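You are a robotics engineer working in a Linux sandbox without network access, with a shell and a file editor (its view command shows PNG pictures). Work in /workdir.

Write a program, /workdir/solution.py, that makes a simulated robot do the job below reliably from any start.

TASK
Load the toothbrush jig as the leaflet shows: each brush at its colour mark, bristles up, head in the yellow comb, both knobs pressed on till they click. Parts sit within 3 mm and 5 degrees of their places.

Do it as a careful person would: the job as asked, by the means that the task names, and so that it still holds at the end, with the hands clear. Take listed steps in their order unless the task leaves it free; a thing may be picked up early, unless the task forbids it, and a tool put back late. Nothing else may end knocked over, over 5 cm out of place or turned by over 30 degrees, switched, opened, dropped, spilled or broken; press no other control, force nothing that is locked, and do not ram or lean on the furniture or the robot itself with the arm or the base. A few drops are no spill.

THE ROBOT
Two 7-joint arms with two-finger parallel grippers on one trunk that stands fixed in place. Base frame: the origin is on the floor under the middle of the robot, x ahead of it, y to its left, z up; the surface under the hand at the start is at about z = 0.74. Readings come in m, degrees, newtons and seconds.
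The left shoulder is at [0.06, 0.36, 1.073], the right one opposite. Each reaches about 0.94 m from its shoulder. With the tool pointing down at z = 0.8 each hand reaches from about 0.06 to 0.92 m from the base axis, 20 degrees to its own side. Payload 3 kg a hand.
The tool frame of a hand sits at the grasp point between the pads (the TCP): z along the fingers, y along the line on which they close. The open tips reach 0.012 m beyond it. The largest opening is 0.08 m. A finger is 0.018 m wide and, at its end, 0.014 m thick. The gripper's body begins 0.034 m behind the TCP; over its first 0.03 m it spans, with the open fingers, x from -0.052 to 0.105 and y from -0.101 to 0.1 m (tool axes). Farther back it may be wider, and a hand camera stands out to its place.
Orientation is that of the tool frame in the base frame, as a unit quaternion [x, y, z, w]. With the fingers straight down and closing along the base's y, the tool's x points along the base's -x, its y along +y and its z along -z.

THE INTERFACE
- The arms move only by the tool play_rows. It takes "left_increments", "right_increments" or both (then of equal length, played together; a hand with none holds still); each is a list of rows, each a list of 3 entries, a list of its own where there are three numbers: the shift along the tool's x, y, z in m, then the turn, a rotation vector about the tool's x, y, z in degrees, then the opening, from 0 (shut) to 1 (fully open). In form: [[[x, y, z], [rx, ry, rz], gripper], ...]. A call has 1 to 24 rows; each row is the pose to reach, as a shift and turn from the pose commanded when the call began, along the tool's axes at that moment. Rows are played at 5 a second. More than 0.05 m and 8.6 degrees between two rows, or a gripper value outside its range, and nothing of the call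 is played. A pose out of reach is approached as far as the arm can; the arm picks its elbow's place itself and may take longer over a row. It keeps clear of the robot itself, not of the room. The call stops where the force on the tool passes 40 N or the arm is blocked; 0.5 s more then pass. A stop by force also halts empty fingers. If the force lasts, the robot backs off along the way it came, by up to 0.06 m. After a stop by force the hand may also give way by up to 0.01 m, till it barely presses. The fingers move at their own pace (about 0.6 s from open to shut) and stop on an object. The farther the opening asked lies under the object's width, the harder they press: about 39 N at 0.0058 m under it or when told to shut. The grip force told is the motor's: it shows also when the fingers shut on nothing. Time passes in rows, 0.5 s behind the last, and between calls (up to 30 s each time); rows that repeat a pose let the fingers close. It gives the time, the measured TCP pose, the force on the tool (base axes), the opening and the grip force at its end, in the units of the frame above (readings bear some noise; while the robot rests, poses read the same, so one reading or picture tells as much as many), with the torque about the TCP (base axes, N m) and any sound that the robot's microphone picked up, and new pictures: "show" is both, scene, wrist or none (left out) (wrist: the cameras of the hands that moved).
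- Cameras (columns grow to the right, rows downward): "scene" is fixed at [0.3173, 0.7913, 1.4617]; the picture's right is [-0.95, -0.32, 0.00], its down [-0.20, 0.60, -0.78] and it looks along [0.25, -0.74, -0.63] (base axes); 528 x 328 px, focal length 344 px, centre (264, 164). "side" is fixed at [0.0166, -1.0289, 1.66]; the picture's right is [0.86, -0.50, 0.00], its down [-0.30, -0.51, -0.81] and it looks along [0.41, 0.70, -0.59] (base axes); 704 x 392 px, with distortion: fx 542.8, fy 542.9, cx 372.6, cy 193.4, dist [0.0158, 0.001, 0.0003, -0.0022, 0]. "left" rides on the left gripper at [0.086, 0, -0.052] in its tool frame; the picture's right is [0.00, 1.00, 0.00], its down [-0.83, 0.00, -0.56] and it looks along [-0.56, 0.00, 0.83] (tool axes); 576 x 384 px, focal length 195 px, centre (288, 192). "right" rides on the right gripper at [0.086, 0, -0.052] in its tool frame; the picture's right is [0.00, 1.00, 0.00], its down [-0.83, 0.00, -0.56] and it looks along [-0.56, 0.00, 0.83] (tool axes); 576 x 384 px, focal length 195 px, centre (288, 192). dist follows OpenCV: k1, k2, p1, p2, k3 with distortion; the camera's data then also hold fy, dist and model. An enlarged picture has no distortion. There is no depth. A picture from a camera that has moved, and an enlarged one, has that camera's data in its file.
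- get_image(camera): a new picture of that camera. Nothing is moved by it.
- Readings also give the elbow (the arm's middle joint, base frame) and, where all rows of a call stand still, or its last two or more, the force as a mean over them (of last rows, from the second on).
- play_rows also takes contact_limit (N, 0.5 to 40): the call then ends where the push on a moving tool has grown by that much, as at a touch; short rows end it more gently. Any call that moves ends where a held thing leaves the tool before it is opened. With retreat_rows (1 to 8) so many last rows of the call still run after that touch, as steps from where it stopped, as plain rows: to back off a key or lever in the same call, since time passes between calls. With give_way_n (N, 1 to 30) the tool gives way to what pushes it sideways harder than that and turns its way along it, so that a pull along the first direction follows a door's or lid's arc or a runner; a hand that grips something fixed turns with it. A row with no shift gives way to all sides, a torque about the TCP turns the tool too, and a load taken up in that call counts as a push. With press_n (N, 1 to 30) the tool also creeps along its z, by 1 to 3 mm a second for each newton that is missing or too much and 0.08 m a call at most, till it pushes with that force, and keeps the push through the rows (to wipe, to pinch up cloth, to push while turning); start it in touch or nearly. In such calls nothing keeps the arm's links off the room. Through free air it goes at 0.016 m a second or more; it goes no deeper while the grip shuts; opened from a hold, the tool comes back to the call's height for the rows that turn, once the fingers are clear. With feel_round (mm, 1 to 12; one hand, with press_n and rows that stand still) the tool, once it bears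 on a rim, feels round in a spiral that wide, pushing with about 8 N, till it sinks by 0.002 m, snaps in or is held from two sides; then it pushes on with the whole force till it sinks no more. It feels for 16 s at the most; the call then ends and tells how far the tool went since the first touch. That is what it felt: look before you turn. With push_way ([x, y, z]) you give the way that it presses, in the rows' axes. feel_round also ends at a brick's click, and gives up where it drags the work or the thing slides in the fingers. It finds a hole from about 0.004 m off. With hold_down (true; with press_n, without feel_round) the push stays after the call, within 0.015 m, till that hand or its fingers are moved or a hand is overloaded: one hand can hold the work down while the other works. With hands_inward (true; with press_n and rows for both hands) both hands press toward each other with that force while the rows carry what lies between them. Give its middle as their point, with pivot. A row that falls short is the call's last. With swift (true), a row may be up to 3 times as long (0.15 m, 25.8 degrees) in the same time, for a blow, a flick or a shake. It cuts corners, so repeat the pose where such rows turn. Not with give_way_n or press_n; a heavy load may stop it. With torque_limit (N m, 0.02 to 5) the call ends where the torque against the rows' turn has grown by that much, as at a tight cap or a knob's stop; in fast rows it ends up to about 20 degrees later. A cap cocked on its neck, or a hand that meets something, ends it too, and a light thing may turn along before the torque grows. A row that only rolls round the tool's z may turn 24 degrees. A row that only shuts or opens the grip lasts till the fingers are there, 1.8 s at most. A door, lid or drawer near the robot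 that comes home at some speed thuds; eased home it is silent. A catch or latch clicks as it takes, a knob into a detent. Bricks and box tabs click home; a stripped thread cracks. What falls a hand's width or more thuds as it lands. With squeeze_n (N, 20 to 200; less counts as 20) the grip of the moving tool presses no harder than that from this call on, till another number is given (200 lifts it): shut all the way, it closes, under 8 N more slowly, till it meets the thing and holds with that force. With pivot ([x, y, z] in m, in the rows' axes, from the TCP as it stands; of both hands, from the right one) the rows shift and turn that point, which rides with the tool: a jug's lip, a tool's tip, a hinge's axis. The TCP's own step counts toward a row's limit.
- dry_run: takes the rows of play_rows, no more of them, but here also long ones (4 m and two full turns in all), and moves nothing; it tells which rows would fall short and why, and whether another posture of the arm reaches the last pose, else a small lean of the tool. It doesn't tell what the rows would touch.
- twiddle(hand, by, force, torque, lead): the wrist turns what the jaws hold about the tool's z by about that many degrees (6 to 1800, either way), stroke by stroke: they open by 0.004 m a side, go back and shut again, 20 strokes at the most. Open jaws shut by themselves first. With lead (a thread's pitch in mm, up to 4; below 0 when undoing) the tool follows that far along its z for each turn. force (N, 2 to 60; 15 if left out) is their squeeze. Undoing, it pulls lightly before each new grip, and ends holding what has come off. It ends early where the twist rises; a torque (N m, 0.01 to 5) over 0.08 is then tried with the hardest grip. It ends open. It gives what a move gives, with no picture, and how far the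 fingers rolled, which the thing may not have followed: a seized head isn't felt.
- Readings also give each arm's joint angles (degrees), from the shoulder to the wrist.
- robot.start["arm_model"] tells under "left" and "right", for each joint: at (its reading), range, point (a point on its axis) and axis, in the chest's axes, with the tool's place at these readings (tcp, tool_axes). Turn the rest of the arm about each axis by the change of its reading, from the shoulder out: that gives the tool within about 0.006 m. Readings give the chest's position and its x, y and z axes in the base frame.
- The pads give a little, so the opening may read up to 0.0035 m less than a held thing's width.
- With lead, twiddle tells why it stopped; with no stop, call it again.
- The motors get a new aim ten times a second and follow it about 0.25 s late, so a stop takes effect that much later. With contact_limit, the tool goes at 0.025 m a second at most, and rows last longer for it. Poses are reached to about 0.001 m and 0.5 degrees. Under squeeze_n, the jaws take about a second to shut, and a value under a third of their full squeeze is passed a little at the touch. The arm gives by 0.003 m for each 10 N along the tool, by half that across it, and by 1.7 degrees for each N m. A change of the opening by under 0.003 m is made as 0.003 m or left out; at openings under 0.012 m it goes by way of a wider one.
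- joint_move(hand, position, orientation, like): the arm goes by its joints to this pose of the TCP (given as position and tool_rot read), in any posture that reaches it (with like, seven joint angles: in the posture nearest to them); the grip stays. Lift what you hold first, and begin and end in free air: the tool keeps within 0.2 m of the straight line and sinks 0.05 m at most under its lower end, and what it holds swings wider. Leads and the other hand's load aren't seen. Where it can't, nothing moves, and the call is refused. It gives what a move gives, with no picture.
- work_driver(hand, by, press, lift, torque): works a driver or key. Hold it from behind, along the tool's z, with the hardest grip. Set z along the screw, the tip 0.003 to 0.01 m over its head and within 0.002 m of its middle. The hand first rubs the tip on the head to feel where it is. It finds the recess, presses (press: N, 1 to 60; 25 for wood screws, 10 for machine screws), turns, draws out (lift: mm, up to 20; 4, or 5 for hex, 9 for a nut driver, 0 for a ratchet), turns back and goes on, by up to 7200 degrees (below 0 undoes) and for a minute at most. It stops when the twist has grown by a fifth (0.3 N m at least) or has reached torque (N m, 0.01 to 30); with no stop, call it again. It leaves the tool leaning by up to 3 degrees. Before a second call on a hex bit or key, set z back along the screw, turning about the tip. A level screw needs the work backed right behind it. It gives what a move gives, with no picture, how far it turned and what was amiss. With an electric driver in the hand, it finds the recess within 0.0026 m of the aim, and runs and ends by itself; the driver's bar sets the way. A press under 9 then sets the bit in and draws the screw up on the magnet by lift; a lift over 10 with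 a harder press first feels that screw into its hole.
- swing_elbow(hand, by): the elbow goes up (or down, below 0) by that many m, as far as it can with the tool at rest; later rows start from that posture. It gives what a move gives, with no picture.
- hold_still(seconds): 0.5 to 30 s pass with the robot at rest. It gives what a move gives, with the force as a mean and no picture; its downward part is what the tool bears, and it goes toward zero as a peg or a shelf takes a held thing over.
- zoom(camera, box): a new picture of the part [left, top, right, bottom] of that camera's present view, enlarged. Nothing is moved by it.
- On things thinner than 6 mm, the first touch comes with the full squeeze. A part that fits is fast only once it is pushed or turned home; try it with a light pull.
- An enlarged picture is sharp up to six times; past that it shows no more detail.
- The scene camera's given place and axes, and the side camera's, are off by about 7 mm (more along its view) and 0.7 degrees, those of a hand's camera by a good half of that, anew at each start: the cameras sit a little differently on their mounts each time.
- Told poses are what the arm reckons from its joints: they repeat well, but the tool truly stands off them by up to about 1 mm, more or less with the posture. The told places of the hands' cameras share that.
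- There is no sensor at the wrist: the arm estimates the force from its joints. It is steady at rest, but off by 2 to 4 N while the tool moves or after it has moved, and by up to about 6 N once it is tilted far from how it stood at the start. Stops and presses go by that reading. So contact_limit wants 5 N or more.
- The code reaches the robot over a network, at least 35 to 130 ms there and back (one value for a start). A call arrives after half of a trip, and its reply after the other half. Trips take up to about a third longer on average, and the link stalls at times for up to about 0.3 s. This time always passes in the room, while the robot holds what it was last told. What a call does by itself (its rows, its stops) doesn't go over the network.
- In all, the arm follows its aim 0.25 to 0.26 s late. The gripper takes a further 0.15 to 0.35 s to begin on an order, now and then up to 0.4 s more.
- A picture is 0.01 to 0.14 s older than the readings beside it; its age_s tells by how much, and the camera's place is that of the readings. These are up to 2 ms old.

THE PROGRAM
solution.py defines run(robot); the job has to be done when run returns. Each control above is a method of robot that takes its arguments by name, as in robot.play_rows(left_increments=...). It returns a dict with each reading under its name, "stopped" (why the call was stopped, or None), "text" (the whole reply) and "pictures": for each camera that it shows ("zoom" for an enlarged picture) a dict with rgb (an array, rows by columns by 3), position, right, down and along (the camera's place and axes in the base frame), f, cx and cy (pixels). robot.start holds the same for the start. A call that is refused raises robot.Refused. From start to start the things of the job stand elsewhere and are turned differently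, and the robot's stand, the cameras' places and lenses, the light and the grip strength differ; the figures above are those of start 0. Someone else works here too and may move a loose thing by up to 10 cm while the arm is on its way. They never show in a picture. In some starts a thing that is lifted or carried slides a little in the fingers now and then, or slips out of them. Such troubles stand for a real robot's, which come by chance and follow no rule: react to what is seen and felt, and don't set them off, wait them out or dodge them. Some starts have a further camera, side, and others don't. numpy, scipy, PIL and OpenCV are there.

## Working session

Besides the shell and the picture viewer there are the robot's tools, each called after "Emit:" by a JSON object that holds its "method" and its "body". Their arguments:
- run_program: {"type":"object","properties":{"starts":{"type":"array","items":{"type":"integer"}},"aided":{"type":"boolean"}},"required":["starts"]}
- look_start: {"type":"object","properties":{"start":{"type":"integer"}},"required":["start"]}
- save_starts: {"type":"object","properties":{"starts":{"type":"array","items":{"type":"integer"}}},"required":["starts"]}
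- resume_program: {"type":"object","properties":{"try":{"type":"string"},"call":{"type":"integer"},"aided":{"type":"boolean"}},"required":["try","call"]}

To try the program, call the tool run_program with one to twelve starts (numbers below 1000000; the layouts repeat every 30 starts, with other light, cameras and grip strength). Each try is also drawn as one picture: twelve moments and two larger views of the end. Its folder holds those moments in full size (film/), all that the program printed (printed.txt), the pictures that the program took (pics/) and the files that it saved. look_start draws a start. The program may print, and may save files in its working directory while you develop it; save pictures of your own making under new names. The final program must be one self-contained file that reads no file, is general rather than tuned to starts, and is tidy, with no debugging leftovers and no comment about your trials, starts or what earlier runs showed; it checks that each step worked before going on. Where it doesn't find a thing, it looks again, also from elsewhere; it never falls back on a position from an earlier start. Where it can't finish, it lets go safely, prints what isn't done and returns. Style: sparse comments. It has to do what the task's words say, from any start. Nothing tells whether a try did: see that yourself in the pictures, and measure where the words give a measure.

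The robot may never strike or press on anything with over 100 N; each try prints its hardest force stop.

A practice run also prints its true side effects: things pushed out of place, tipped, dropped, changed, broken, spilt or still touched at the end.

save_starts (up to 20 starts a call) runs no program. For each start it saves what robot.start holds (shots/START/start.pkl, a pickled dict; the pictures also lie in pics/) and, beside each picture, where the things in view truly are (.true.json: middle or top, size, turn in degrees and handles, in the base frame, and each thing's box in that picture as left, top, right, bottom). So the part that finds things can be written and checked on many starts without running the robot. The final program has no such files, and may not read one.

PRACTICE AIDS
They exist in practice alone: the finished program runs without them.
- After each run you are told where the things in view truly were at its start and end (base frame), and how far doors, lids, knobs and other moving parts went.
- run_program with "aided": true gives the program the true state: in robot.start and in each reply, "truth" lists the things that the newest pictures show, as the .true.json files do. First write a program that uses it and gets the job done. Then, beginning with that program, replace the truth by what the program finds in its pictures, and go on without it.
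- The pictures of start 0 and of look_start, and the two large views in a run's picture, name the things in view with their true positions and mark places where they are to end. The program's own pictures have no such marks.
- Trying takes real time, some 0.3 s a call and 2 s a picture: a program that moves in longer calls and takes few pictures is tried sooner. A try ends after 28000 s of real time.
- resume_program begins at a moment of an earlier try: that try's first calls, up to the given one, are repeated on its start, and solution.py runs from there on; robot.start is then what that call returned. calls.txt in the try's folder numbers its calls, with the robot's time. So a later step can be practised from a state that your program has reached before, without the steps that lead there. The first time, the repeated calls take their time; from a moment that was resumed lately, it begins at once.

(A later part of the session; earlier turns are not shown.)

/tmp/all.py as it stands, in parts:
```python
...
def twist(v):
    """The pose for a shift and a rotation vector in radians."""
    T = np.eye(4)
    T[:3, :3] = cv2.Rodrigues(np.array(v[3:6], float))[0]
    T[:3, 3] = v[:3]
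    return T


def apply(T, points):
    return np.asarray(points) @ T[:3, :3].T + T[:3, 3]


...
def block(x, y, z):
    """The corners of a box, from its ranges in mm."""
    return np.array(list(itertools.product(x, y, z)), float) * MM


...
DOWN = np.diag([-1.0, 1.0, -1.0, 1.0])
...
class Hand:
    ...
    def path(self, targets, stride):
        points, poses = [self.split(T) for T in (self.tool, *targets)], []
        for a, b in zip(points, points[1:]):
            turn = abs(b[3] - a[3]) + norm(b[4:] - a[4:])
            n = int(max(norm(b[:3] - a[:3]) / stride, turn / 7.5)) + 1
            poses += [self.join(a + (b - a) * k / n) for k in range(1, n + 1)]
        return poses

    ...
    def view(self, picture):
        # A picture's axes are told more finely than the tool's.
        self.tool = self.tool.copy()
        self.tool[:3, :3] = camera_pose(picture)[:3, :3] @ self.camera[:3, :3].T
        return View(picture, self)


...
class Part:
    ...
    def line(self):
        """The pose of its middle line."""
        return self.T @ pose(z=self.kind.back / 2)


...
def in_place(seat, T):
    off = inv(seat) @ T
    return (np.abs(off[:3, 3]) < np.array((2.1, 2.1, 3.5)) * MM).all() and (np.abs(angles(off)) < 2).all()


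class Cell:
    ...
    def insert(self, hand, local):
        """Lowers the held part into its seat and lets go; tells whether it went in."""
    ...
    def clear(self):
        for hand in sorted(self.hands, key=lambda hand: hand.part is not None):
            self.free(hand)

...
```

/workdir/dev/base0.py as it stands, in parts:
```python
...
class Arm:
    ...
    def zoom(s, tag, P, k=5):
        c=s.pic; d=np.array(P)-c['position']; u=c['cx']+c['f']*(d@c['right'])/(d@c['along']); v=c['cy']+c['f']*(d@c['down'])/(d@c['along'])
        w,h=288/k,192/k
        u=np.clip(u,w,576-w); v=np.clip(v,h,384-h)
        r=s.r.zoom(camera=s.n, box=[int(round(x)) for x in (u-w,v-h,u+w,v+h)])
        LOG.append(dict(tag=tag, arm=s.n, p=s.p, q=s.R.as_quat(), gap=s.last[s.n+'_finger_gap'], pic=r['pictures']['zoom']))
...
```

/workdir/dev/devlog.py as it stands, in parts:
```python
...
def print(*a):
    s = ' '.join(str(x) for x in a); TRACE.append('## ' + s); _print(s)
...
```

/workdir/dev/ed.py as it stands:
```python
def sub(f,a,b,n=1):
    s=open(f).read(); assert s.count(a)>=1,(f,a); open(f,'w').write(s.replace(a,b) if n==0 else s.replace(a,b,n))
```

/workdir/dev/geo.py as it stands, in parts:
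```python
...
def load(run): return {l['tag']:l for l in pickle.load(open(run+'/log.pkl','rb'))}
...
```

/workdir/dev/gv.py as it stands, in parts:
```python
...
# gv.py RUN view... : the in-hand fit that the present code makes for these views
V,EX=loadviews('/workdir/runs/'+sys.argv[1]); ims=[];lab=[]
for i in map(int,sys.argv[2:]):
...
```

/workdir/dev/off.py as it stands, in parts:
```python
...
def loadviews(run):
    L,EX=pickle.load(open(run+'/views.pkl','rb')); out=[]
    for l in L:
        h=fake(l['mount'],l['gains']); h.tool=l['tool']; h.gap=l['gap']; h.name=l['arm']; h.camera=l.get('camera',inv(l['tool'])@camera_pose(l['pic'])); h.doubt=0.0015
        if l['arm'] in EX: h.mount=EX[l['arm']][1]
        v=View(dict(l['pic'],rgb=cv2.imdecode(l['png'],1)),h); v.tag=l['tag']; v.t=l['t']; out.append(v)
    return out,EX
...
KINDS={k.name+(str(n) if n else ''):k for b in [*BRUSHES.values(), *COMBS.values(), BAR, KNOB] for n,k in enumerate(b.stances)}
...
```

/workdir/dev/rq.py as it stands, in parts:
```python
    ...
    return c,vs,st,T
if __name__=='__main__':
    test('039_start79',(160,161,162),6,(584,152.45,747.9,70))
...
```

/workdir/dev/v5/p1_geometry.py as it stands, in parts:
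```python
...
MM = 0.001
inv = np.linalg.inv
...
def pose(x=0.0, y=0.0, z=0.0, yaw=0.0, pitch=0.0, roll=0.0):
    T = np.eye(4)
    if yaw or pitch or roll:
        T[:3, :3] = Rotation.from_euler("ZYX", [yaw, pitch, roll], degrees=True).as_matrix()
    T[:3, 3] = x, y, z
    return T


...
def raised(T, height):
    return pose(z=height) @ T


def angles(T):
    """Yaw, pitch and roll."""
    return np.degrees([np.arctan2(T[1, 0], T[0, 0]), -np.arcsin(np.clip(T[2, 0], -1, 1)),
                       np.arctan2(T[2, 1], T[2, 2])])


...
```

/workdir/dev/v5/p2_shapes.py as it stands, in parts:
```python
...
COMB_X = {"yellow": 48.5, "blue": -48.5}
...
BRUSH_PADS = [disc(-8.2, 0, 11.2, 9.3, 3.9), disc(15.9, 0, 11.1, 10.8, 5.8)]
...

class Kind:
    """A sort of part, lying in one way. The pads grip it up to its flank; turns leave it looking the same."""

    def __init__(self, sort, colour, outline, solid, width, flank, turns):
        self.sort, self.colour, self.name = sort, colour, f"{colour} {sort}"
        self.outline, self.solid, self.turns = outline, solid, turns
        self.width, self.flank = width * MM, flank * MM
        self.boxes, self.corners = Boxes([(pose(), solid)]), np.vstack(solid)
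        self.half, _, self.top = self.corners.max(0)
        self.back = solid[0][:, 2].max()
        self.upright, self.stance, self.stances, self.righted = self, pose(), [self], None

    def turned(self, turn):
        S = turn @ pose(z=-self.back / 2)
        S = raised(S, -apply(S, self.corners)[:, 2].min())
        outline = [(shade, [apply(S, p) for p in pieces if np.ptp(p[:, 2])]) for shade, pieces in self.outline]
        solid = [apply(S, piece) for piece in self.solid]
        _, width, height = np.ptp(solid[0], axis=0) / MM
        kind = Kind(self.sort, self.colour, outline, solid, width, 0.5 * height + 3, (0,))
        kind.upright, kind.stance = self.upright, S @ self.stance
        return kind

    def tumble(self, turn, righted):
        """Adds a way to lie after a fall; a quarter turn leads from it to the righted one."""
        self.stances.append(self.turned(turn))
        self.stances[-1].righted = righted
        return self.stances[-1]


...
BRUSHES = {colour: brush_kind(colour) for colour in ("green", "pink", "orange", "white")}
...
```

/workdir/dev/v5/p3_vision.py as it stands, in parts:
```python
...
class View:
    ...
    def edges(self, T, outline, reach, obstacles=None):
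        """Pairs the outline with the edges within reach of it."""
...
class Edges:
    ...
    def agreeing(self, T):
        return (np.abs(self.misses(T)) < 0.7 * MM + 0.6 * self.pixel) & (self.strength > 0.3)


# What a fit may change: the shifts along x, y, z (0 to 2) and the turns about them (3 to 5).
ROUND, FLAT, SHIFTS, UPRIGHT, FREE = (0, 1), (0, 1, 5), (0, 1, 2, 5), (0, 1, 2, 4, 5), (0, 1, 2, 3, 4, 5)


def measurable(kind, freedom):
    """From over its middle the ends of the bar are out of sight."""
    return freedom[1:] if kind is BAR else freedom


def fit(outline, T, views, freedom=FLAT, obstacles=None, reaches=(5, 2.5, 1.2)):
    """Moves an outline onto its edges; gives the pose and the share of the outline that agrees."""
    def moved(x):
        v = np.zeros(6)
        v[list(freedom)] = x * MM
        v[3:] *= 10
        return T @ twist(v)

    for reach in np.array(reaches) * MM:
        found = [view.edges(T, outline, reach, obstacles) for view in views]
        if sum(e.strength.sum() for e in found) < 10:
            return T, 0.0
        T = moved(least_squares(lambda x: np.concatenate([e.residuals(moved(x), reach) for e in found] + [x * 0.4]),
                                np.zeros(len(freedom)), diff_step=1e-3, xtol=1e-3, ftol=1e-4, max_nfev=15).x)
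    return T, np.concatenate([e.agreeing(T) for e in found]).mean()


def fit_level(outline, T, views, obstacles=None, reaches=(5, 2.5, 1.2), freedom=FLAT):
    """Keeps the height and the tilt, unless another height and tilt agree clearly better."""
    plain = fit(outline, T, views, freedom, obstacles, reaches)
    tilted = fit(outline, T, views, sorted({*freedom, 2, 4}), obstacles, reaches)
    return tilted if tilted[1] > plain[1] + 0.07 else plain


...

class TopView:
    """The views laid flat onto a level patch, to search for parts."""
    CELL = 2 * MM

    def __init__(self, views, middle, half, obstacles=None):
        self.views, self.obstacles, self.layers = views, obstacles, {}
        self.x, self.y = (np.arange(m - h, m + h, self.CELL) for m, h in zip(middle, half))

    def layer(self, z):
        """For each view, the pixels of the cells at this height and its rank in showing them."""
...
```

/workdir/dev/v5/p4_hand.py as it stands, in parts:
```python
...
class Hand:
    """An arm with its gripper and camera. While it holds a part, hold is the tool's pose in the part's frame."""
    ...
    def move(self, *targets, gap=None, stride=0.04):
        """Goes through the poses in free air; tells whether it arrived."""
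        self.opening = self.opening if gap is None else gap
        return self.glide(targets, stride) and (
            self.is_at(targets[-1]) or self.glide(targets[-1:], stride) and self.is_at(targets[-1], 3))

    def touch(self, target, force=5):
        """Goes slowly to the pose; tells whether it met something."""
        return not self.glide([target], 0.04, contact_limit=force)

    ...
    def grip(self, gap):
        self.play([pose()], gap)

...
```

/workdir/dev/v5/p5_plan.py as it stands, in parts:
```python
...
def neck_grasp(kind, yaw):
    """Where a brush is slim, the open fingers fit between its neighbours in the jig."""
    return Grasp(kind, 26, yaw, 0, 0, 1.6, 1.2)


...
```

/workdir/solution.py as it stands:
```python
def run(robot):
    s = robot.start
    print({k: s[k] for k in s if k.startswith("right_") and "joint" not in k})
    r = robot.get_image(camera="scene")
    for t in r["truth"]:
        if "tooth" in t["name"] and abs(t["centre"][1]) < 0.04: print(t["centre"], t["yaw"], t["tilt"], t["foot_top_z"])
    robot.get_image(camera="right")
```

Emit:
{"method": "resume_program", "body": {"try": "041_start103", "call": 286, "aided": true}}

```text
start 103: the program ran to its end; ended at 490 s after 2 calls; force stops 0; side effects: bj brush is still touched; picture: runs/044_start103/film.png
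truly, at the start (base frame, m): handle comb middle [0.5, -0.017, 0.753], turned -69.0 degrees; neck comb middle [0.824, -0.02, 0.753], turned -90.0 degrees; sample toothbrush middle [0.497, 0.269, 0.749], turned -129.0 degrees; sample toothbrush middle [0.421, -0.31, 0.749], turned -81.0 degrees; sample toothbrush middle [0.675, 0.374, 0.749], turned 91.0 degrees; sample toothbrush middle [0.539, -0.276, 0.749], turned -78.0 degrees; sample toothbrush middle [0.884, 0.273, 0.749], turned -24.0 degrees; sample toothbrush middle [0.761, -0.278, 0.749], turned 85.0 degrees; sample toothbrush middle [0.598, 0.328, 0.749], turned 81.0 degrees; sample toothbrush middle [0.857, -0.343, 0.749], turned 107.0 degrees; sample toothbrush middle [0.661, -0.297, 0.749], turned -64.0 degrees; sample toothbrush middle [0.753, 0.454, 0.749], turned -118.0 degrees; keeper bar middle [0.871, 0.035, 0.745], turned -91.0 degrees; push knob middle [0.399, 0.082, 0.749], turned 2.0 degrees; push knob middle [0.399, -0.102, 0.749], turned 55.0 degrees
truly, at the end (base frame, m): handle comb middle [0.635, 0.051, 0.763], turned -90.0 degrees; neck comb middle [0.732, 0.051, 0.763], turned -90.0 degrees; sample toothbrush middle [0.684, 0.182, 0.775], turned 0.0 degrees; sample toothbrush middle [0.683, 0.153, 0.775], turned 0.0 degrees; sample toothbrush middle [0.684, 0.124, 0.775], turned 0.0 degrees; sample toothbrush middle [0.684, 0.037, 0.775], turned 0.0 degrees; sample toothbrush middle [0.683, 0.065, 0.775], turned 0.0 degrees; sample toothbrush middle [0.684, 0.007, 0.775], turned 0.0 degrees; sample toothbrush middle [0.684, 0.095, 0.775], turned 0.0 degrees; sample toothbrush middle [0.683, -0.022, 0.775], turned 0.0 degrees; sample toothbrush middle [0.661, -0.297, 0.749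], turned -64.0 degrees; sample toothbrush middle [0.753, 0.454, 0.749], turned -118.0 degrees; keeper bar middle [0.871, 0.035, 0.745], turned -91.0 degrees; push knob middle [0.399, 0.082, 0.749], turned 2.0 degrees; push knob middle [0.399, -0.102, 0.749], turned 55.0 degrees; toothbrush jig leaflet middle [1.008, -0.004, 0.873], turned -88.0 degrees
{'right_position': [0.6762, -0.022, 0.7813], 'right_tool_rot': [-0.004, 0.998, -0.001, -0.068], 'right_force': [1.0, -0.9, 3.9], 'right_moment': [-0.03, 0.15, 0.02], 'right_finger_gap': 0.0113, 'right_grip_force': 25.2, 'right_elbow': [0.327, -0.2188, 1.1963]}
[0.684, 0.037, 0.775] 0.0 0 [0.766, 0.784]
[0.684, 0.007, 0.775] 0.0 0 [0.766, 0.784]
[0.683, -0.022, 0.775] 0.0 1 [0.766, 0.785]
[1.008, -0.004, 0.873] -88.0 0 [0.74, 1.005]
```

Emit:
{"method": "resume_program", "body": {"try": "041_start103", "call": 287, "aided": true}}

```text
start 103: the program ran to its end; ended at 491 s after 2 calls; force stops 0; side effects: none; picture: runs/045_start103/film.png
truly, at the start (base frame, m): handle comb middle [0.5, -0.017, 0.753], turned -69.0 degrees; neck comb middle [0.824, -0.02, 0.753], turned -90.0 degrees; sample toothbrush middle [0.497, 0.269, 0.749], turned -129.0 degrees; sample toothbrush middle [0.421, -0.31, 0.749], turned -81.0 degrees; sample toothbrush middle [0.675, 0.374, 0.749], turned 91.0 degrees; sample toothbrush middle [0.539, -0.276, 0.749], turned -78.0 degrees; sample toothbrush middle [0.884, 0.273, 0.749], turned -24.0 degrees; sample toothbrush middle [0.761, -0.278, 0.749], turned 85.0 degrees; sample toothbrush middle [0.598, 0.328, 0.749], turned 81.0 degrees; sample toothbrush middle [0.857, -0.343, 0.749], turned 107.0 degrees; sample toothbrush middle [0.661, -0.297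, 0.749], turned -64.0 degrees; sample toothbrush middle [0.753, 0.454, 0.749], turned -118.0 degrees; keeper bar middle [0.871, 0.035, 0.745], turned -91.0 degrees; push knob middle [0.399, 0.082, 0.749], turned 2.0 degrees; push knob middle [0.399, -0.102, 0.749], turned 55.0 degrees
truly, at the end (base frame, m): handle comb middle [0.635, 0.051, 0.763], turned -90.0 degrees; neck comb middle [0.732, 0.051, 0.763], turned -90.0 degrees; sample toothbrush middle [0.684, 0.182, 0.775], turned 0.0 degrees; sample toothbrush middle [0.683, 0.153, 0.775], turned 0.0 degrees; sample toothbrush middle [0.684, 0.124, 0.775], turned 0.0 degrees; sample toothbrush middle [0.684, 0.037, 0.775], turned 0.0 degrees; sample toothbrush middle [0.683, 0.065, 0.775], turned 0.0 degrees; sample toothbrush middle [0.684, 0.007, 0.776], turned 0.0 degrees; sample toothbrush middle [0.684, 0.095, 0.775], turned 0.0 degrees; sample toothbrush middle [0.683, -0.022, 0.775], turned 0.0 degrees; sample toothbrush middle [0.661, -0.297, 0.749], turned -64.0 degrees; sample toothbrush middle [0.753, 0.454, 0.749], turned -118.0 degrees; keeper bar middle [0.871, 0.035, 0.745], turned -91.0 degrees; push knob middle [0.399, -0.102, 0.749], turned 55.0 degrees; toothbrush jig leaflet middle [1.008, -0.004, 0.873], turned -88.0 degrees
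{'right_position': [0.6754, -0.0217, 0.779], 'right_tool_rot': [-0.004, 0.998, -0.001, -0.068], 'right_force': [-0.1, 0.1, -0.2], 'right_mean force': [0.36, -0.31, 1.35], 'right_moment': [0.1, 0.04, 0.01], 'right_finger_gap': 0.0153, 'right_grip_force': 0.0, 'right_elbow': [0.327, -0.2181, 1.1959]}
[0.684, 0.037, 0.775] 0.0 0 [0.766, 0.784]
[0.684, 0.007, 0.776] 0.0 19 [0.764, 0.787]
[0.683, -0.022, 0.775] 0.0 0 [0.766, 0.784]
[1.008, -0.004, 0.873] -88.0 0 [0.74, 1.005]
```

```bash
cd /workdir/dev; cat build.sh; cat > bench0.py <<'E'

def note(*a): pass
def show(T): return np.round(np.r_[T[:3, 3] * 1000, angles(T)], 1).tolist()
def mkhand(robot, name):
    h = Hand.__new__(Hand); h.robot, h.name, h.side = robot, name, 1 if name == "left" else -1
    h.shoulder = np.array([0.06, 0.36 * h.side, 1.073]); h.part = None; h.clicks = 0; h.hold = None
    _r = h.read
    def read(reply):
        _r(reply); h.force = reply[name + "_force"]
    h.read = read; h.read(robot.start); h.opening = 0.0 if robot.start[name + "_grip_force"] > 5 else h.gap
    return h
def state(h, label, lim=0.07):
    r = h.robot.zoom(camera="scene", box=[180, 100, 380, 230])
    B = sorted((t for t in r["truth"] if "tooth" in t["name"] and abs(t["centre"][1]) < lim and abs(t["centre"][0] - 0.68) < 0.02), key=lambda t: -t["centre"][1])
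    print(label, np.round(h.tool[:3, 3] * 1000, 1).tolist(), round(h.gap * 1000, 1), h.force, [(round(t["centre"][1] * 1000), t["tilt"]) for t in B])
    return B
E
cat > bench1.py <<'E'
def run(robot):
    h = mkhand(robot, "right"); state(h, "start")
    seat = pose(0.6835, 0.007, 0.766)
    g = neck_grasp(BRUSHES["white"], 0)
    for trial in range(2):
        goal = seat @ g.hold
        h.move(raised(goal, 0.05), gap=g.gap); h.move(raised(goal, 0.02)); state(h, "above")
        print(h.touch(goal, 7)); state(h, "down")
        h.grip(0.0); state(h, "gripped")
        h.move(raised(h.tool, 0.015), stride=0.015); state(h, "lifted")
        h.touch(raised(goal, -1.5 * MM)); state(h, "touch")
        h.grip(h.gap + 3.6 * MM); state(h, "opened")
        h.move(raised(h.tool, 0.025), stride=0.012); state(h, "risen")
E
cat p1_geometry.py p2_shapes.py p3_vision.py p4_hand.py p5_plan.py bench0.py bench1.py > ../solution.py
```

```text
#!/bin/bash
# build.sh [test.py] : development build with logging
cd /workdir/dev; cat p[0-9]*.py $1 devlog.py > ../solution.py; python3 -m py_compile ../solution.py
```

Emit:
{"method": "resume_program", "body": {"try": "041_start103", "call": 289, "aided": true}}

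```text
start 103: the program ran to its end; ended at 516 s after 31 calls; force stops 0; side effects: none; picture: runs/046_start103/film.png
truly, at the start (base frame, m): handle comb middle [0.5, -0.017, 0.753], turned -69.0 degrees; neck comb middle [0.824, -0.02, 0.753], turned -90.0 degrees; sample toothbrush middle [0.497, 0.269, 0.749], turned -129.0 degrees; sample toothbrush middle [0.421, -0.31, 0.749], turned -81.0 degrees; sample toothbrush middle [0.675, 0.374, 0.749], turned 91.0 degrees; sample toothbrush middle [0.539, -0.276, 0.749], turned -78.0 degrees; sample toothbrush middle [0.884, 0.273, 0.749], turned -24.0 degrees; sample toothbrush middle [0.761, -0.278, 0.749], turned 85.0 degrees; sample toothbrush middle [0.598, 0.328, 0.749], turned 81.0 degrees; sample toothbrush middle [0.857, -0.343, 0.749], turned 107.0 degrees; sample toothbrush middle [0.661, -0.297, 0.749], turned -64.0 degrees; sample toothbrush middle [0.753, 0.454, 0.749], turned -118.0 degrees; keeper bar middle [0.871, 0.035, 0.745], turned -91.0 degrees; push knob middle [0.399, 0.082, 0.749], turned 2.0 degrees; push knob middle [0.399, -0.102, 0.749], turned 55.0 degrees
truly, at the end (base frame, m): handle comb middle [0.635, 0.051, 0.763], turned -90.0 degrees; neck comb middle [0.732, 0.05, 0.763], turned -90.0 degrees; sample toothbrush middle [0.684, 0.181, 0.775], turned -1.0 degrees; sample toothbrush middle [0.683, 0.152, 0.775], turned -1.0 degrees; sample toothbrush middle [0.684, 0.123, 0.775], turned -1.0 degrees; sample toothbrush middle [0.684, 0.036, 0.775], turned -1.0 degrees; sample toothbrush middle [0.683, 0.065, 0.775], turned 0.0 degrees; sample toothbrush middle [0.685, 0.007, 0.775], turned -1.0 degrees; sample toothbrush middle [0.684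, 0.094, 0.775], turned -1.0 degrees; sample toothbrush middle [0.683, -0.022, 0.775], turned 0.0 degrees; sample toothbrush middle [0.661, -0.297, 0.749], turned -64.0 degrees; sample toothbrush middle [0.753, 0.454, 0.749], turned -118.0 degrees; keeper bar middle [0.871, 0.035, 0.745], turned -91.0 degrees; push knob middle [0.399, 0.082, 0.749], turned 2.0 degrees; push knob middle [0.399, -0.102, 0.749], turned 55.0 degrees; toothbrush jig leaflet middle [1.008, -0.004, 0.873], turned -88.0 degrees
start [676.0, -22.1, 834.1] 45.4 [1.1, -0.5, 0.1] [(65, 0), (37, 0), (7, 19), (-22, 0)]
above [709.4, 6.2, 799.8] 15.3 [0.7, 1.2, 1.0] [(65, 0), (37, 0), (7, 19), (-22, 0)]
False
down [709.7, 7.1, 779.6] 15.3 [0.3, 0.6, 0.7] [(65, 0), (37, 0), (7, 19), (-22, 0)]
gripped [709.7, 7.1, 779.6] 10.1 [0.4, 0.8, 0.7] [(65, 0), (37, 0), (6, 16), (-22, 0)]
lifted [709.3, 6.9, 794.1] 10.1 [0.3, 1.6, -0.2] [(65, 0), (37, 0), (6, 16), (-22, 0)]
touch [710.0, 7.3, 779.3] 10.1 [1.6, 1.1, 3.0] [(65, 0), (37, 0), (7, 16), (-22, 0)]
opened [710.0, 7.3, 779.3] 14.0 [1.4, 1.1, 2.9] [(65, 0), (37, 0), (7, 13), (-22, 0)]
risen [709.9, 7.5, 804.5] 14.0 [1.1, -0.2, 1.6] [(65, 0), (37, 0), (7, 13), (-22, 0)]
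above [708.9, 6.6, 799.4] 14.0 [0.2, -0.2, -0.4] [(65, 0), (37, 0), (7, 13), (-22, 0)]
False
down [709.4, 7.5, 780.2] 14.0 [1.9, 2.2, 3.0] [(65, 0), (37, 0), (7, 13), (-22, 0)]
gripped [709.4, 7.5, 780.3] 9.9 [1.8, 2.4, 3.0] [(65, 0), (37, 0), (7, 10), (-22, 0)]
lifted [709.4, 7.2, 794.8] 9.9 [1.3, 1.5, -1.9] [(65, 0), (37, 0), (7, 10), (-22, 0)]
touch [710.1, 6.9, 783.9] 9.9 [0.9, -0.1, 0.3] [(65, 0), (36, 0), (7, 11), (-22, 0)]
opened [710.0, 7.2, 784.6] 13.9 [1.1, 0.5, 1.3] [(65, 0), (36, 0), (7, 0), (-22, 0)]
risen [710.0, 7.0, 809.7] 13.9 [0.2, 0.2, -0.8] [(65, 0), (36, 0), (7, 0), (-22, 0)]
```

```bash
cd /workdir/dev; cat > bench1.py <<'E'
def run(robot):
    h = mkhand(robot, "right"); state(h, "start")
    seat = pose(0.6835, 0.0072, 0.766); AX = pose(z=5.7 * MM)
    g = neck_grasp(BRUSHES["white"], 0)
    def cycle(a, b):
        goal = seat @ AX @ pose(roll=a) @ inv(AX) @ g.hold; end = seat @ AX @ pose(roll=b) @ inv(AX) @ g.hold
        h.move(goal @ pose(z=-0.05), gap=0.03); h.move(goal @ pose(z=-0.02), gap=0.0145)
        t = h.touch(goal, 7); state(h, f"down {a} {t}")
        h.grip(0.0); state(h, "  gripped")
        h.move(raised(end, 0.3 * MM)); state(h, f"  rolled {b}")
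        h.grip(h.gap + 3.1 * MM); state(h, "  opened")
        h.move(h.tool @ pose(z=-0.025), stride=0.012); state(h, "  risen")
    cycle(8, -8)
    cycle(8, -8)
    cycle(-8, 8)
    cycle(-10, 10)
    cycle(10, -10)
E
cat p1_geometry.py p2_shapes.py p3_vision.py p4_hand.py p5_plan.py bench0.py bench1.py > ../solution.py
```

```text
(no output)
```

Emit:
{"method": "resume_program", "body": {"try": "041_start103", "call": 289, "aided": true}}

```text
start 103: the program ran to its end; ended at 545 s after 61 calls; force stops 0; side effects: none; picture: runs/047_start103/film.png
truly, at the start (base frame, m): handle comb middle [0.5, -0.017, 0.753], turned -69.0 degrees; neck comb middle [0.824, -0.02, 0.753], turned -90.0 degrees; sample toothbrush middle [0.497, 0.269, 0.749], turned -129.0 degrees; sample toothbrush middle [0.421, -0.31, 0.749], turned -81.0 degrees; sample toothbrush middle [0.675, 0.374, 0.749], turned 91.0 degrees; sample toothbrush middle [0.539, -0.276, 0.749], turned -78.0 degrees; sample toothbrush middle [0.884, 0.273, 0.749], turned -24.0 degrees; sample toothbrush middle [0.761, -0.278, 0.749], turned 85.0 degrees; sample toothbrush middle [0.598, 0.328, 0.749], turned 81.0 degrees; sample toothbrush middle [0.857, -0.343, 0.749], turned 107.0 degrees; sample toothbrush middle [0.661, -0.297, 0.749], turned -64.0 degrees; sample toothbrush middle [0.753, 0.454, 0.749], turned -118.0 degrees; keeper bar middle [0.871, 0.035, 0.745], turned -91.0 degrees; push knob middle [0.399, 0.082, 0.749], turned 2.0 degrees; push knob middle [0.399, -0.102, 0.749], turned 55.0 degrees
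truly, at the end (base frame, m): handle comb middle [0.635, 0.051, 0.763], turned -90.0 degrees; neck comb middle [0.732, 0.051, 0.763], turned -90.0 degrees; sample toothbrush middle [0.684, 0.181, 0.775], turned 0.0 degrees; sample toothbrush middle [0.683, 0.152, 0.775], turned 0.0 degrees; sample toothbrush middle [0.684, 0.123, 0.775], turned 0.0 degrees; sample toothbrush middle [0.684, 0.036, 0.775], turned 0.0 degrees; sample toothbrush middle [0.683, 0.065, 0.775], turned 0.0 degrees; sample toothbrush middle [0.684, 0.007, 0.775], turned 0.0 degrees; sample toothbrush middle [0.684, 0.094, 0.775], turned 0.0 degrees; sample toothbrush middle [0.684, -0.022, 0.775], turned 0.0 degrees; sample toothbrush middle [0.661, -0.297, 0.749], turned -64.0 degrees; sample toothbrush middle [0.753, 0.454, 0.749], turned -118.0 degrees; keeper bar middle [0.871, 0.035, 0.745], turned -91.0 degrees; push knob middle [0.399, 0.082, 0.749], turned 2.0 degrees; push knob middle [0.399, -0.102, 0.749], turned 55.0 degrees; toothbrush jig leaflet middle [1.008, -0.004, 0.873], turned -88.0 degrees
start [676.0, -22.1, 834.1] 45.4 [1.1, -0.5, 0.1] [(65, 0), (37, 0), (7, 19), (-22, 0)]
down 8 False [709.8, 6.4, 778.9] 14.2 [1.7, 2.0, 0.8] [(65, 0), (37, 0), (7, 19), (-22, 0)]
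  gripped [709.8, 6.4, 778.9] 10.1 [1.7, 2.1, 0.8] [(65, 0), (37, 0), (6, 16), (-22, 0)]
  rolled -8 [709.0, 8.2, 780.3] 10.1 [-0.6, -0.3, 0.1] [(65, 0), (36, 0), (7, 0), (-22, 0)]
  opened [709.1, 8.1, 780.4] 13.0 [-0.6, -0.3, 0.1] [(65, 0), (36, 0), (7, 0), (-22, 0)]
  risen [708.9, 11.9, 804.4] 13.0 [0.4, 0.9, 0.0] [(65, 0), (36, 0), (7, 0), (-22, 0)]
down 8 False [708.9, 6.0, 779.3] 14.0 [2.0, 1.4, 2.5] [(65, 0), (36, 0), (7, 0), (-22, 0)]
  gripped [709.0, 5.9, 779.4] 9.9 [2.0, 1.3, 2.5] [(65, 0), (36, 0), (7, 0), (-22, 0)]
  rolled -8 [709.8, 8.3, 780.3] 9.9 [0.6, 1.2, 0.3] [(65, 0), (37, 0), (8, 16), (-22, 0)]
  opened [709.9, 8.3, 780.4] 13.0 [0.6, 1.2, 0.3] [(65, 0), (37, 0), (7, 0), (-22, 0)]
  risen [710.1, 12.1, 804.4] 13.0 [0.9, 1.9, 2.1] [(65, 0), (37, 0), (7, 0), (-22, 0)]
down -8 False [710.2, 7.9, 779.2] 14.9 [0.8, 1.0, 1.7] [(65, 0), (37, 0), (7, 0), (-22, 0)]
  gripped [710.1, 7.9, 779.2] 9.9 [0.8, 1.1, 1.7] [(65, 0), (37, 0), (7, 1), (-22, 0)]
  rolled 8 [709.9, 6.2, 780.6] 9.9 [0.7, 0.1, -0.3] [(65, 0), (37, 0), (7, 15), (-22, 0)]
  opened [709.8, 6.6, 780.6] 13.0 [1.1, -0.8, -0.8] [(65, 0), (37, 0), (7, 14), (-22, 0)]
  risen [709.0, 2.5, 805.1] 13.0 [2.0, 1.3, -1.3] [(65, 0), (37, 0), (7, 14), (-22, 0)]
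down -10 False [708.8, 8.8, 779.5] 14.9 [1.1, 1.1, 1.7] [(65, 0), (37, 0), (7, 14), (-22, 0)]
  gripped [708.8, 8.8, 779.5] 10.3 [1.1, 1.0, 1.7] [(65, 0), (37, 0), (7, 11), (-22, 0)]
  rolled 10 [709.7, 6.2, 779.7] 10.1 [-0.3, 2.4, -0.6] [(65, 0), (37, 0), (6, 29), (-22, 0)]
  opened [710.1, 6.1, 779.6] 13.1 [0.0, 2.7, -0.3] [(65, 0), (37, 0), (7, 15), (-22, 0)]
  risen [710.2, 1.6, 804.1] 13.1 [1.6, 1.4, -1.1] [(65, 0), (37, 0), (7, 15), (-22, 0)]
down 10 False [710.0, 5.6, 779.4] 14.0 [0.5, 0.1, 0.3] [(65, 0), (37, 0), (7, 15), (-22, 0)]
  gripped [710.0, 5.6, 779.5] 10.1 [0.5, 0.3, 0.3] [(65, 0), (37, 0), (6, 13), (-22, 0)]
  rolled -10 [709.0, 8.4, 780.0] 10.1 [0.2, 1.0, -0.1] [(65, 0), (36, 0), (8, 7), (-22, 0)]
  opened [709.0, 8.4, 780.0] 13.1 [0.1, 1.0, -0.1] [(65, 0), (36, 0), (7, 0), (-22, 0)]
  risen [708.9, 12.7, 804.2] 13.1 [0.9, -0.4, -0.3] [(65, 0), (36, 0), (7, 0), (-22, 0)]
```

```bash
cd /workdir/dev; python3 - <<'E'
from ed import sub
sub('p3_vision.py','''def fit(outline, T, views, freedom=FLAT, obstacles=None, reaches=(5, 2.5, 1.2)):
    """Moves an outline onto its edges; gives the pose and the share of the outline that agrees."""
    def moved(x):
        v = np.zeros(6)
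        v[list(freedom)] = x * MM
        v[3:] *= 10
        return T @ twist(v)
''','''def fit(outline, T, views, freedom=FLAT, obstacles=None, reaches=(5, 2.5, 1.2)):
    """Moves an outline onto its edges; gives the pose and the share of the outline that agrees."""
    def moved(x):
        v = np.zeros(6)
        v[list(freedom)] = x * MM
        v[3:] *= (100 if freedom is ROLLING else 10, 10, 10)
        return T @ twist(v)
''')
sub('p3_vision.py','''ROUND, FLAT, SHIFTS, UPRIGHT, FREE = (0, 1), (0, 1, 5), (0, 1, 2, 5), (0, 1, 2, 4, 5), (0, 1, 2, 3, 4, 5)
''','''ROUND, FLAT, SHIFTS, ROLLING = (0, 1), (0, 1, 5), (0, 1, 2, 5), (0, 1, 3, 5)
UPRIGHT, FREE = (0, 1, 2, 4, 5), (0, 1, 2, 3, 4, 5)
''')
sub('p3_vision.py','''class TopView:
''','''def fit_seated(kind, T, view):
    """The pose of a part that was seated at T, how sure that is, and how far a brush has rolled besides."""
    freedom = measurable(kind, FLAT)
    S, agreement = fit_level(kind.outline, T, [view], freedom=freedom)
    sunk = apply(inv(T) @ S, block(COMB_X.values(), (0,), (0,)))[:, 2].min() < -1.5 * MM
    if sunk:
        S, agreement = fit(kind.outline, T, [view], freedom)
    if kind.sort != "brush":
        return S, agreement, 0.0
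    S, agreement = fit(kind.outline, S, [view], ROLLING, None, (3, 2, 1.2))
    pads = view.edges(S, [(kind.outline[1][0], BRUSH_PADS)], 1.2 * MM).agreeing(S)
    roll = angles(S)[2]
    return S @ rolled(-roll), min(agreement, pads.mean() if len(pads) else 0.0), roll


class TopView:
''')
sub('p2_shapes.py','''class Kind:
''','''def rolled(roll):
    """A turn of a brush about its middle line."""
    return pose(z=5.7 * MM, roll=roll) @ pose(z=-5.7 * MM)


class Kind:
''')
E
cat > rs.py <<'E'
import sys; sys.path.insert(0,'/workdir/dev')
from off import *
from multiprocessing import Pool
def work(run):
    rows=[]
    try: V,EX=loadviews(run); F=EX['fits']
    except Exception as e: return rows
    done=set()
    for i,f in enumerate(F[:-1]):
        if f['kind'].endswith(' brush') and tuple(f['freedom'])==FLAT and tuple(f['reaches'])==(5,2.5,1.2) and len(f['own'][0])==1 and abs(f['T'][2,3]-0.766)<0.003 and len(f['views'])==1 and f['views'][0] not in done:
            v=V[f['views'][0]]; v.own=f['own'][0]; k=KINDS[f['kind']]; done.add(f['views'][0])
            S,a,roll=fit_seated(k,f['T'],v); R=S@rolled(roll)
            whole=view_agree=v.edges(R,k.outline,1.2*MM).agreeing(R).mean()
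            pads=v.edges(R,[(k.outline[1][0],BRUSH_PADS)],1.2*MM).agreeing(R).mean()
            y=(f['T'][1,3]-EX['left'][0][1,3])/MM
            rows.append((run[14:],i,f['kind'],int(round(4.5-y/29)),v.hand.name,abs(round(angles(v.tool@DOWN)[0]/180)*180),round(float(whole),2),round(float(pads),2),round(float(roll),1),v.t,bool(in_place(f['T'],S)),show(inv(f['T'])@S)[:5]))
            v.shades.clear()
    return rows
if __name__=='__main__':
    runs=[r for p in sys.argv[1:] for r in sorted(glob.glob('/workdir/runs/'+p+'*'))]
    R=[r for rows in Pool(2).map(work,runs,1) for r in rows]
    pickle.dump(R,open('/tmp/rolls.pkl','wb')); print(len(R))
E
OMP_NUM_THREADS=1 timeout 570 python3 rs.py 037 038 039 040 042; python3 - <<'E'
import pickle,numpy as np,collections
R=pickle.load(open('/tmp/rolls.pkl','rb'))
a=np.array([r[8] for r in R]); print(np.histogram(a,np.arange(-22,23,1))[0].tolist())
d=collections.defaultdict(list)
for r in R:
    if abs(r[8])<5: d[(r[2],r[5])].append(r[8])
for k in sorted(d): print(k,len(d[k]),np.percentile(d[k],[0,1,5,50,95,99,100]).round(1))
print('mid'); 
for r in R:
    if 4<abs(r[8])<9: print(r[:9])
print('low')
for r in R:
    if min(r[6],r[7])<0.72 or abs(r[8])>22: print(r[:9],r[10:])
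print('not in place',sum(not r[10] for r in R))
E
```

```text
1281
[0, 0, 0, 0, 1, 0, 3, 3, 4, 0, 3, 1, 1, 1, 0, 2, 0, 4, 11, 82, 361, 459, 228, 61, 10, 2, 1, 7, 8, 3, 1, 1, 4, 6, 5, 1, 1, 2, 2, 0, 0, 0, 0, 0]
('green brush', 0) 205 [-4.3 -3.1 -2.4 -1.   1.1  1.7  3.5]
('green brush', 180) 146 [-4.6 -4.  -2.9 -0.2  1.9  2.5  2.6]
('orange brush', 0) 76 [-2.6 -2.5 -2.3 -0.8  1.4  2.   2.3]
('orange brush', 180) 63 [-4.9 -3.5 -2.6 -0.7  1.4  2.4  3.3]
('pink brush', 0) 83 [-3.8 -2.7 -2.3 -1.2  0.1  0.5  0.7]
('pink brush', 180) 155 [-3.7 -3.3 -2.6 -0.9  0.8  1.6  2.2]
('white brush', 0) 319 [-3.  -2.6 -2.  -0.8  0.6  1.6  4.8]
('white brush', 180) 172 [-2.  -1.7 -1.2 -0.2  0.5  0.9  1. ]
mid
('037_start67', 575, 'green brush', 1, 'right', 180, 0.87, 0.91, 5.0)
('037_start67', 613, 'green brush', 1, 'right', 180, 0.9, 0.91, 5.1)
('037_start67', 674, 'green brush', 1, 'right', 180, 0.88, 0.91, 5.1)
('037_start70', 1085, 'orange brush', 9, 'right', 180, 0.81, 0.97, -4.9)
('038_start66', 323, 'green brush', 1, 'left', 0, 0.85, 0.62, -6.1)
('038_start66', 575, 'green brush', 1, 'left', 0, 0.9, 0.81, -4.3)
('038_start66', 631, 'pink brush', 2, 'left', 180, 0.8, 0.88, -8.3)
('038_start69', 290, 'green brush', 0, 'left', 180, 0.84, 0.78, -4.6)
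('038_start69', 942, 'green brush', 0, 'left', 180, 0.86, 0.81, -4.2)
('038_start73', 482, 'white brush', 3, 'left', 0, 0.91, 1.0, 8.4)
('038_start75', 380, 'orange brush', 8, 'left', 180, 0.86, 0.91, 7.3)
('038_start76', 463, 'white brush', 4, 'right', 0, 0.92, 1.0, 4.8)
('039_start79', 290, 'green brush', 1, 'left', 180, 0.91, 0.91, -6.3)
('039_start81', 477, 'white brush', 4, 'left', 180, 0.81, 1.0, 5.7)
('039_start81', 597, 'white brush', 4, 'left', 180, 0.82, 1.0, 6.1)
('039_start81', 717, 'white brush', 4, 'left', 180, 0.8, 1.0, 6.1)
('039_start81', 837, 'white brush', 4, 'left', 180, 0.81, 1.0, 5.6)
('039_start81', 957, 'white brush', 4, 'left', 180, 0.81, 1.0, 5.9)
('039_start81', 1077, 'white brush', 4, 'left', 180, 0.8, 1.0, 6.0)
('039_start81', 1197, 'white brush', 4, 'left', 180, 0.82, 1.0, 6.1)
('039_start81', 1367, 'orange brush', 8, 'left', 180, 0.9, 0.91, 6.6)
('039_start82', 663, 'white brush', 5, 'right', 180, 0.82, 1.0, 5.8)
('040_start84', 288, 'white brush', 3, 'left', 180, 0.81, 1.0, 7.9)
('040_start85', 584, 'white brush', 4, 'left', 0, 0.92, 1.0, 6.7)
('040_start85', 724, 'white brush', 4, 'left', 0, 0.91, 1.0, 6.7)
('040_start85', 966, 'white brush', 4, 'left', 0, 0.93, 1.0, 6.5)
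('040_start85', 1042, 'white brush', 4, 'left', 0, 0.94, 1.0, 7.1)
low
('037_start66', 201, 'green brush', 1, 'left', 0, 0.88, 0.69, -2.4) (True, [0.4, 0.4, -0.0, 0.1, 0.0])
('037_start67', 528, 'white brush', 3, 'left', 180, 0.22, 0.0, -12.0) (False, [2.9, -0.1, -0.3, 1.3, -0.0])
('037_start70', 380, 'green brush', 0, 'left', 0, 0.65, 0.22, 0.1) (True, [0.6, 0.0, -0.0, -0.1, 0.0])
('037_start70', 1206, 'white brush', 3, 'left', 0, 0.68, 0.16, 36.8) (True, [1.4, -1.4, -0.4, 0.2, -0.1])
('037_start73', 328, 'green brush', 0, 'left', 0, 0.67, 0.22, 3.5) (True, [0.3, 0.7, -0.0, -0.4, 0.0])
('038_start66', 323, 'green brush', 1, 'left', 0, 0.85, 0.62, -6.1) (True, [-0.1, -0.0, -0.1, 0.4, 0.0])
('040_start86', 708, 'green brush', 1, 'left', 180, 0.58, 0.03, 1.9) (True, [1.0, 0.1, -0.1, -0.2, -0.0])
('040_start88', 457, 'pink brush', 2, 'left', 0, 0.76, 0.0, 42.0) (False, [0.9, -2.2, -0.6, 0.8, 0.0])
('040_start88', 477, 'pink brush', 2, 'left', 0, 0.71, 0.0, -11.5) (True, [-1.1, 0.1, -0.4, 0.2, 0.0])
('042_start103', 130, 'green brush', 0, 'left', 0, 0.78, 0.66, 0.3) (False, [3.5, 0.0, -0.0, 0.2, 0.0])
not in place 27
```

```bash
cd /workdir/dev; ls; wc -l p*.py; cat build.sh final.py ed.py
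```

```text
base0.py
bench0.py
bench1.py
bm.npy
bm.py
build.sh
cal0.npy
cal1.py
cal2.pkl
cal2.py
clean_v5.py
devlog.py
ed.py
errs.py
final.py
gb.py
geo.py
gv.py
jy.pkl
mg.py
mont.py
off.py
p1_geometry.py
p2_shapes.py
p3_vision.py
p4_hand.py
p5_plan.py
p6_job.py
rm.py
rq.py
rs.py
sb.py
sm.sh
t1.py
t_a.py
t_b.py
t_drop.py
t_fail.py
t_survey.py
t_tow.py
t_turn.py
td.py
tj.py
tp.py
tq.py
tr.sh
v1
v2
v3
v4
v5
vf.py
vv.py
  116 p1_geometry.py
  142 p2_shapes.py
  485 p3_vision.py
  173 p4_hand.py
  244 p5_plan.py
  600 p6_job.py
 1760 total
#!/bin/bash
# build.sh [test.py] : development build with logging
cd /workdir/dev; cat p[0-9]*.py $1 devlog.py > ../solution.py; python3 -m py_compile ../solution.py
import ast,glob,re
src=''.join(open(f).read().rstrip('\n')+'\n\n\n' for f in sorted(glob.glob('p[0-9]*.py')))
L=src.split('\n'); drop=set()
for n in ast.walk(ast.parse(src)):
    if isinstance(n,(ast.Expr,ast.Assign)):
        t=ast.get_source_segment(src,n)
        if t.startswith(('note(','TAG[','EXTRA.')): drop|=set(range(n.lineno-1,n.end_lineno))
out='\n'.join(l for i,l in enumerate(L) if i not in drop).rstrip('\n')+'\n'
ast.parse(out); open('../solution.py','w').write(out)
words=re.findall(r'[A-Za-z_]\w*',out)
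import collections; c=collections.Counter(words)
names=set()
for n in ast.walk(ast.parse(out)):
    if isinstance(n,(ast.FunctionDef,ast.ClassDef)): names.add(n.name)
    if isinstance(n,ast.Name) and isinstance(n.ctx,ast.Store): names.add(n.id)
    if isinstance(n,ast.Attribute) and isinstance(n.ctx,ast.Store): names.add(n.attr)
    if isinstance(n,ast.arg): names.add(n.arg)
loads={n.id for n in ast.walk(ast.parse(out)) if isinstance(n,ast.Name) and isinstance(n.ctx,ast.Load)}|{n.attr for n in ast.walk(ast.parse(out)) if isinstance(n,ast.Attribute) and isinstance(n.ctx,ast.Load)}
print('never read:',sorted(names-loads))
for f in ast.walk(ast.parse(out)):
    if isinstance(f,ast.FunctionDef):
        st={n.id for n in ast.walk(f) if isinstance(n,ast.Name) and isinstance(n.ctx,ast.Store)}|{a.arg for a in f.args.args}
        ld={n.id for n in ast.walk(f) if isinstance(n,ast.Name) and isinstance(n.ctx,ast.Load)}
        if st-ld-{'_','self'}: print('unused local',f.name,st-ld-{'_'})
print(len(out.split('\n')),'lines; long:',[(i+1,len(l)) for i,l in enumerate(out.split('\n')) if len(l)>120])
print([w for w in ('note','show','TAG','EXTRA','open','pickle') if re.search(r'\b'+w+r'\b[(\[.]',out)])
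def sub(f,a,b,n=1):
    s=open(f).read(); assert s.count(a)>=1,(f,a); open(f,'w').write(s.replace(a,b) if n==0 else s.replace(a,b,n))
```

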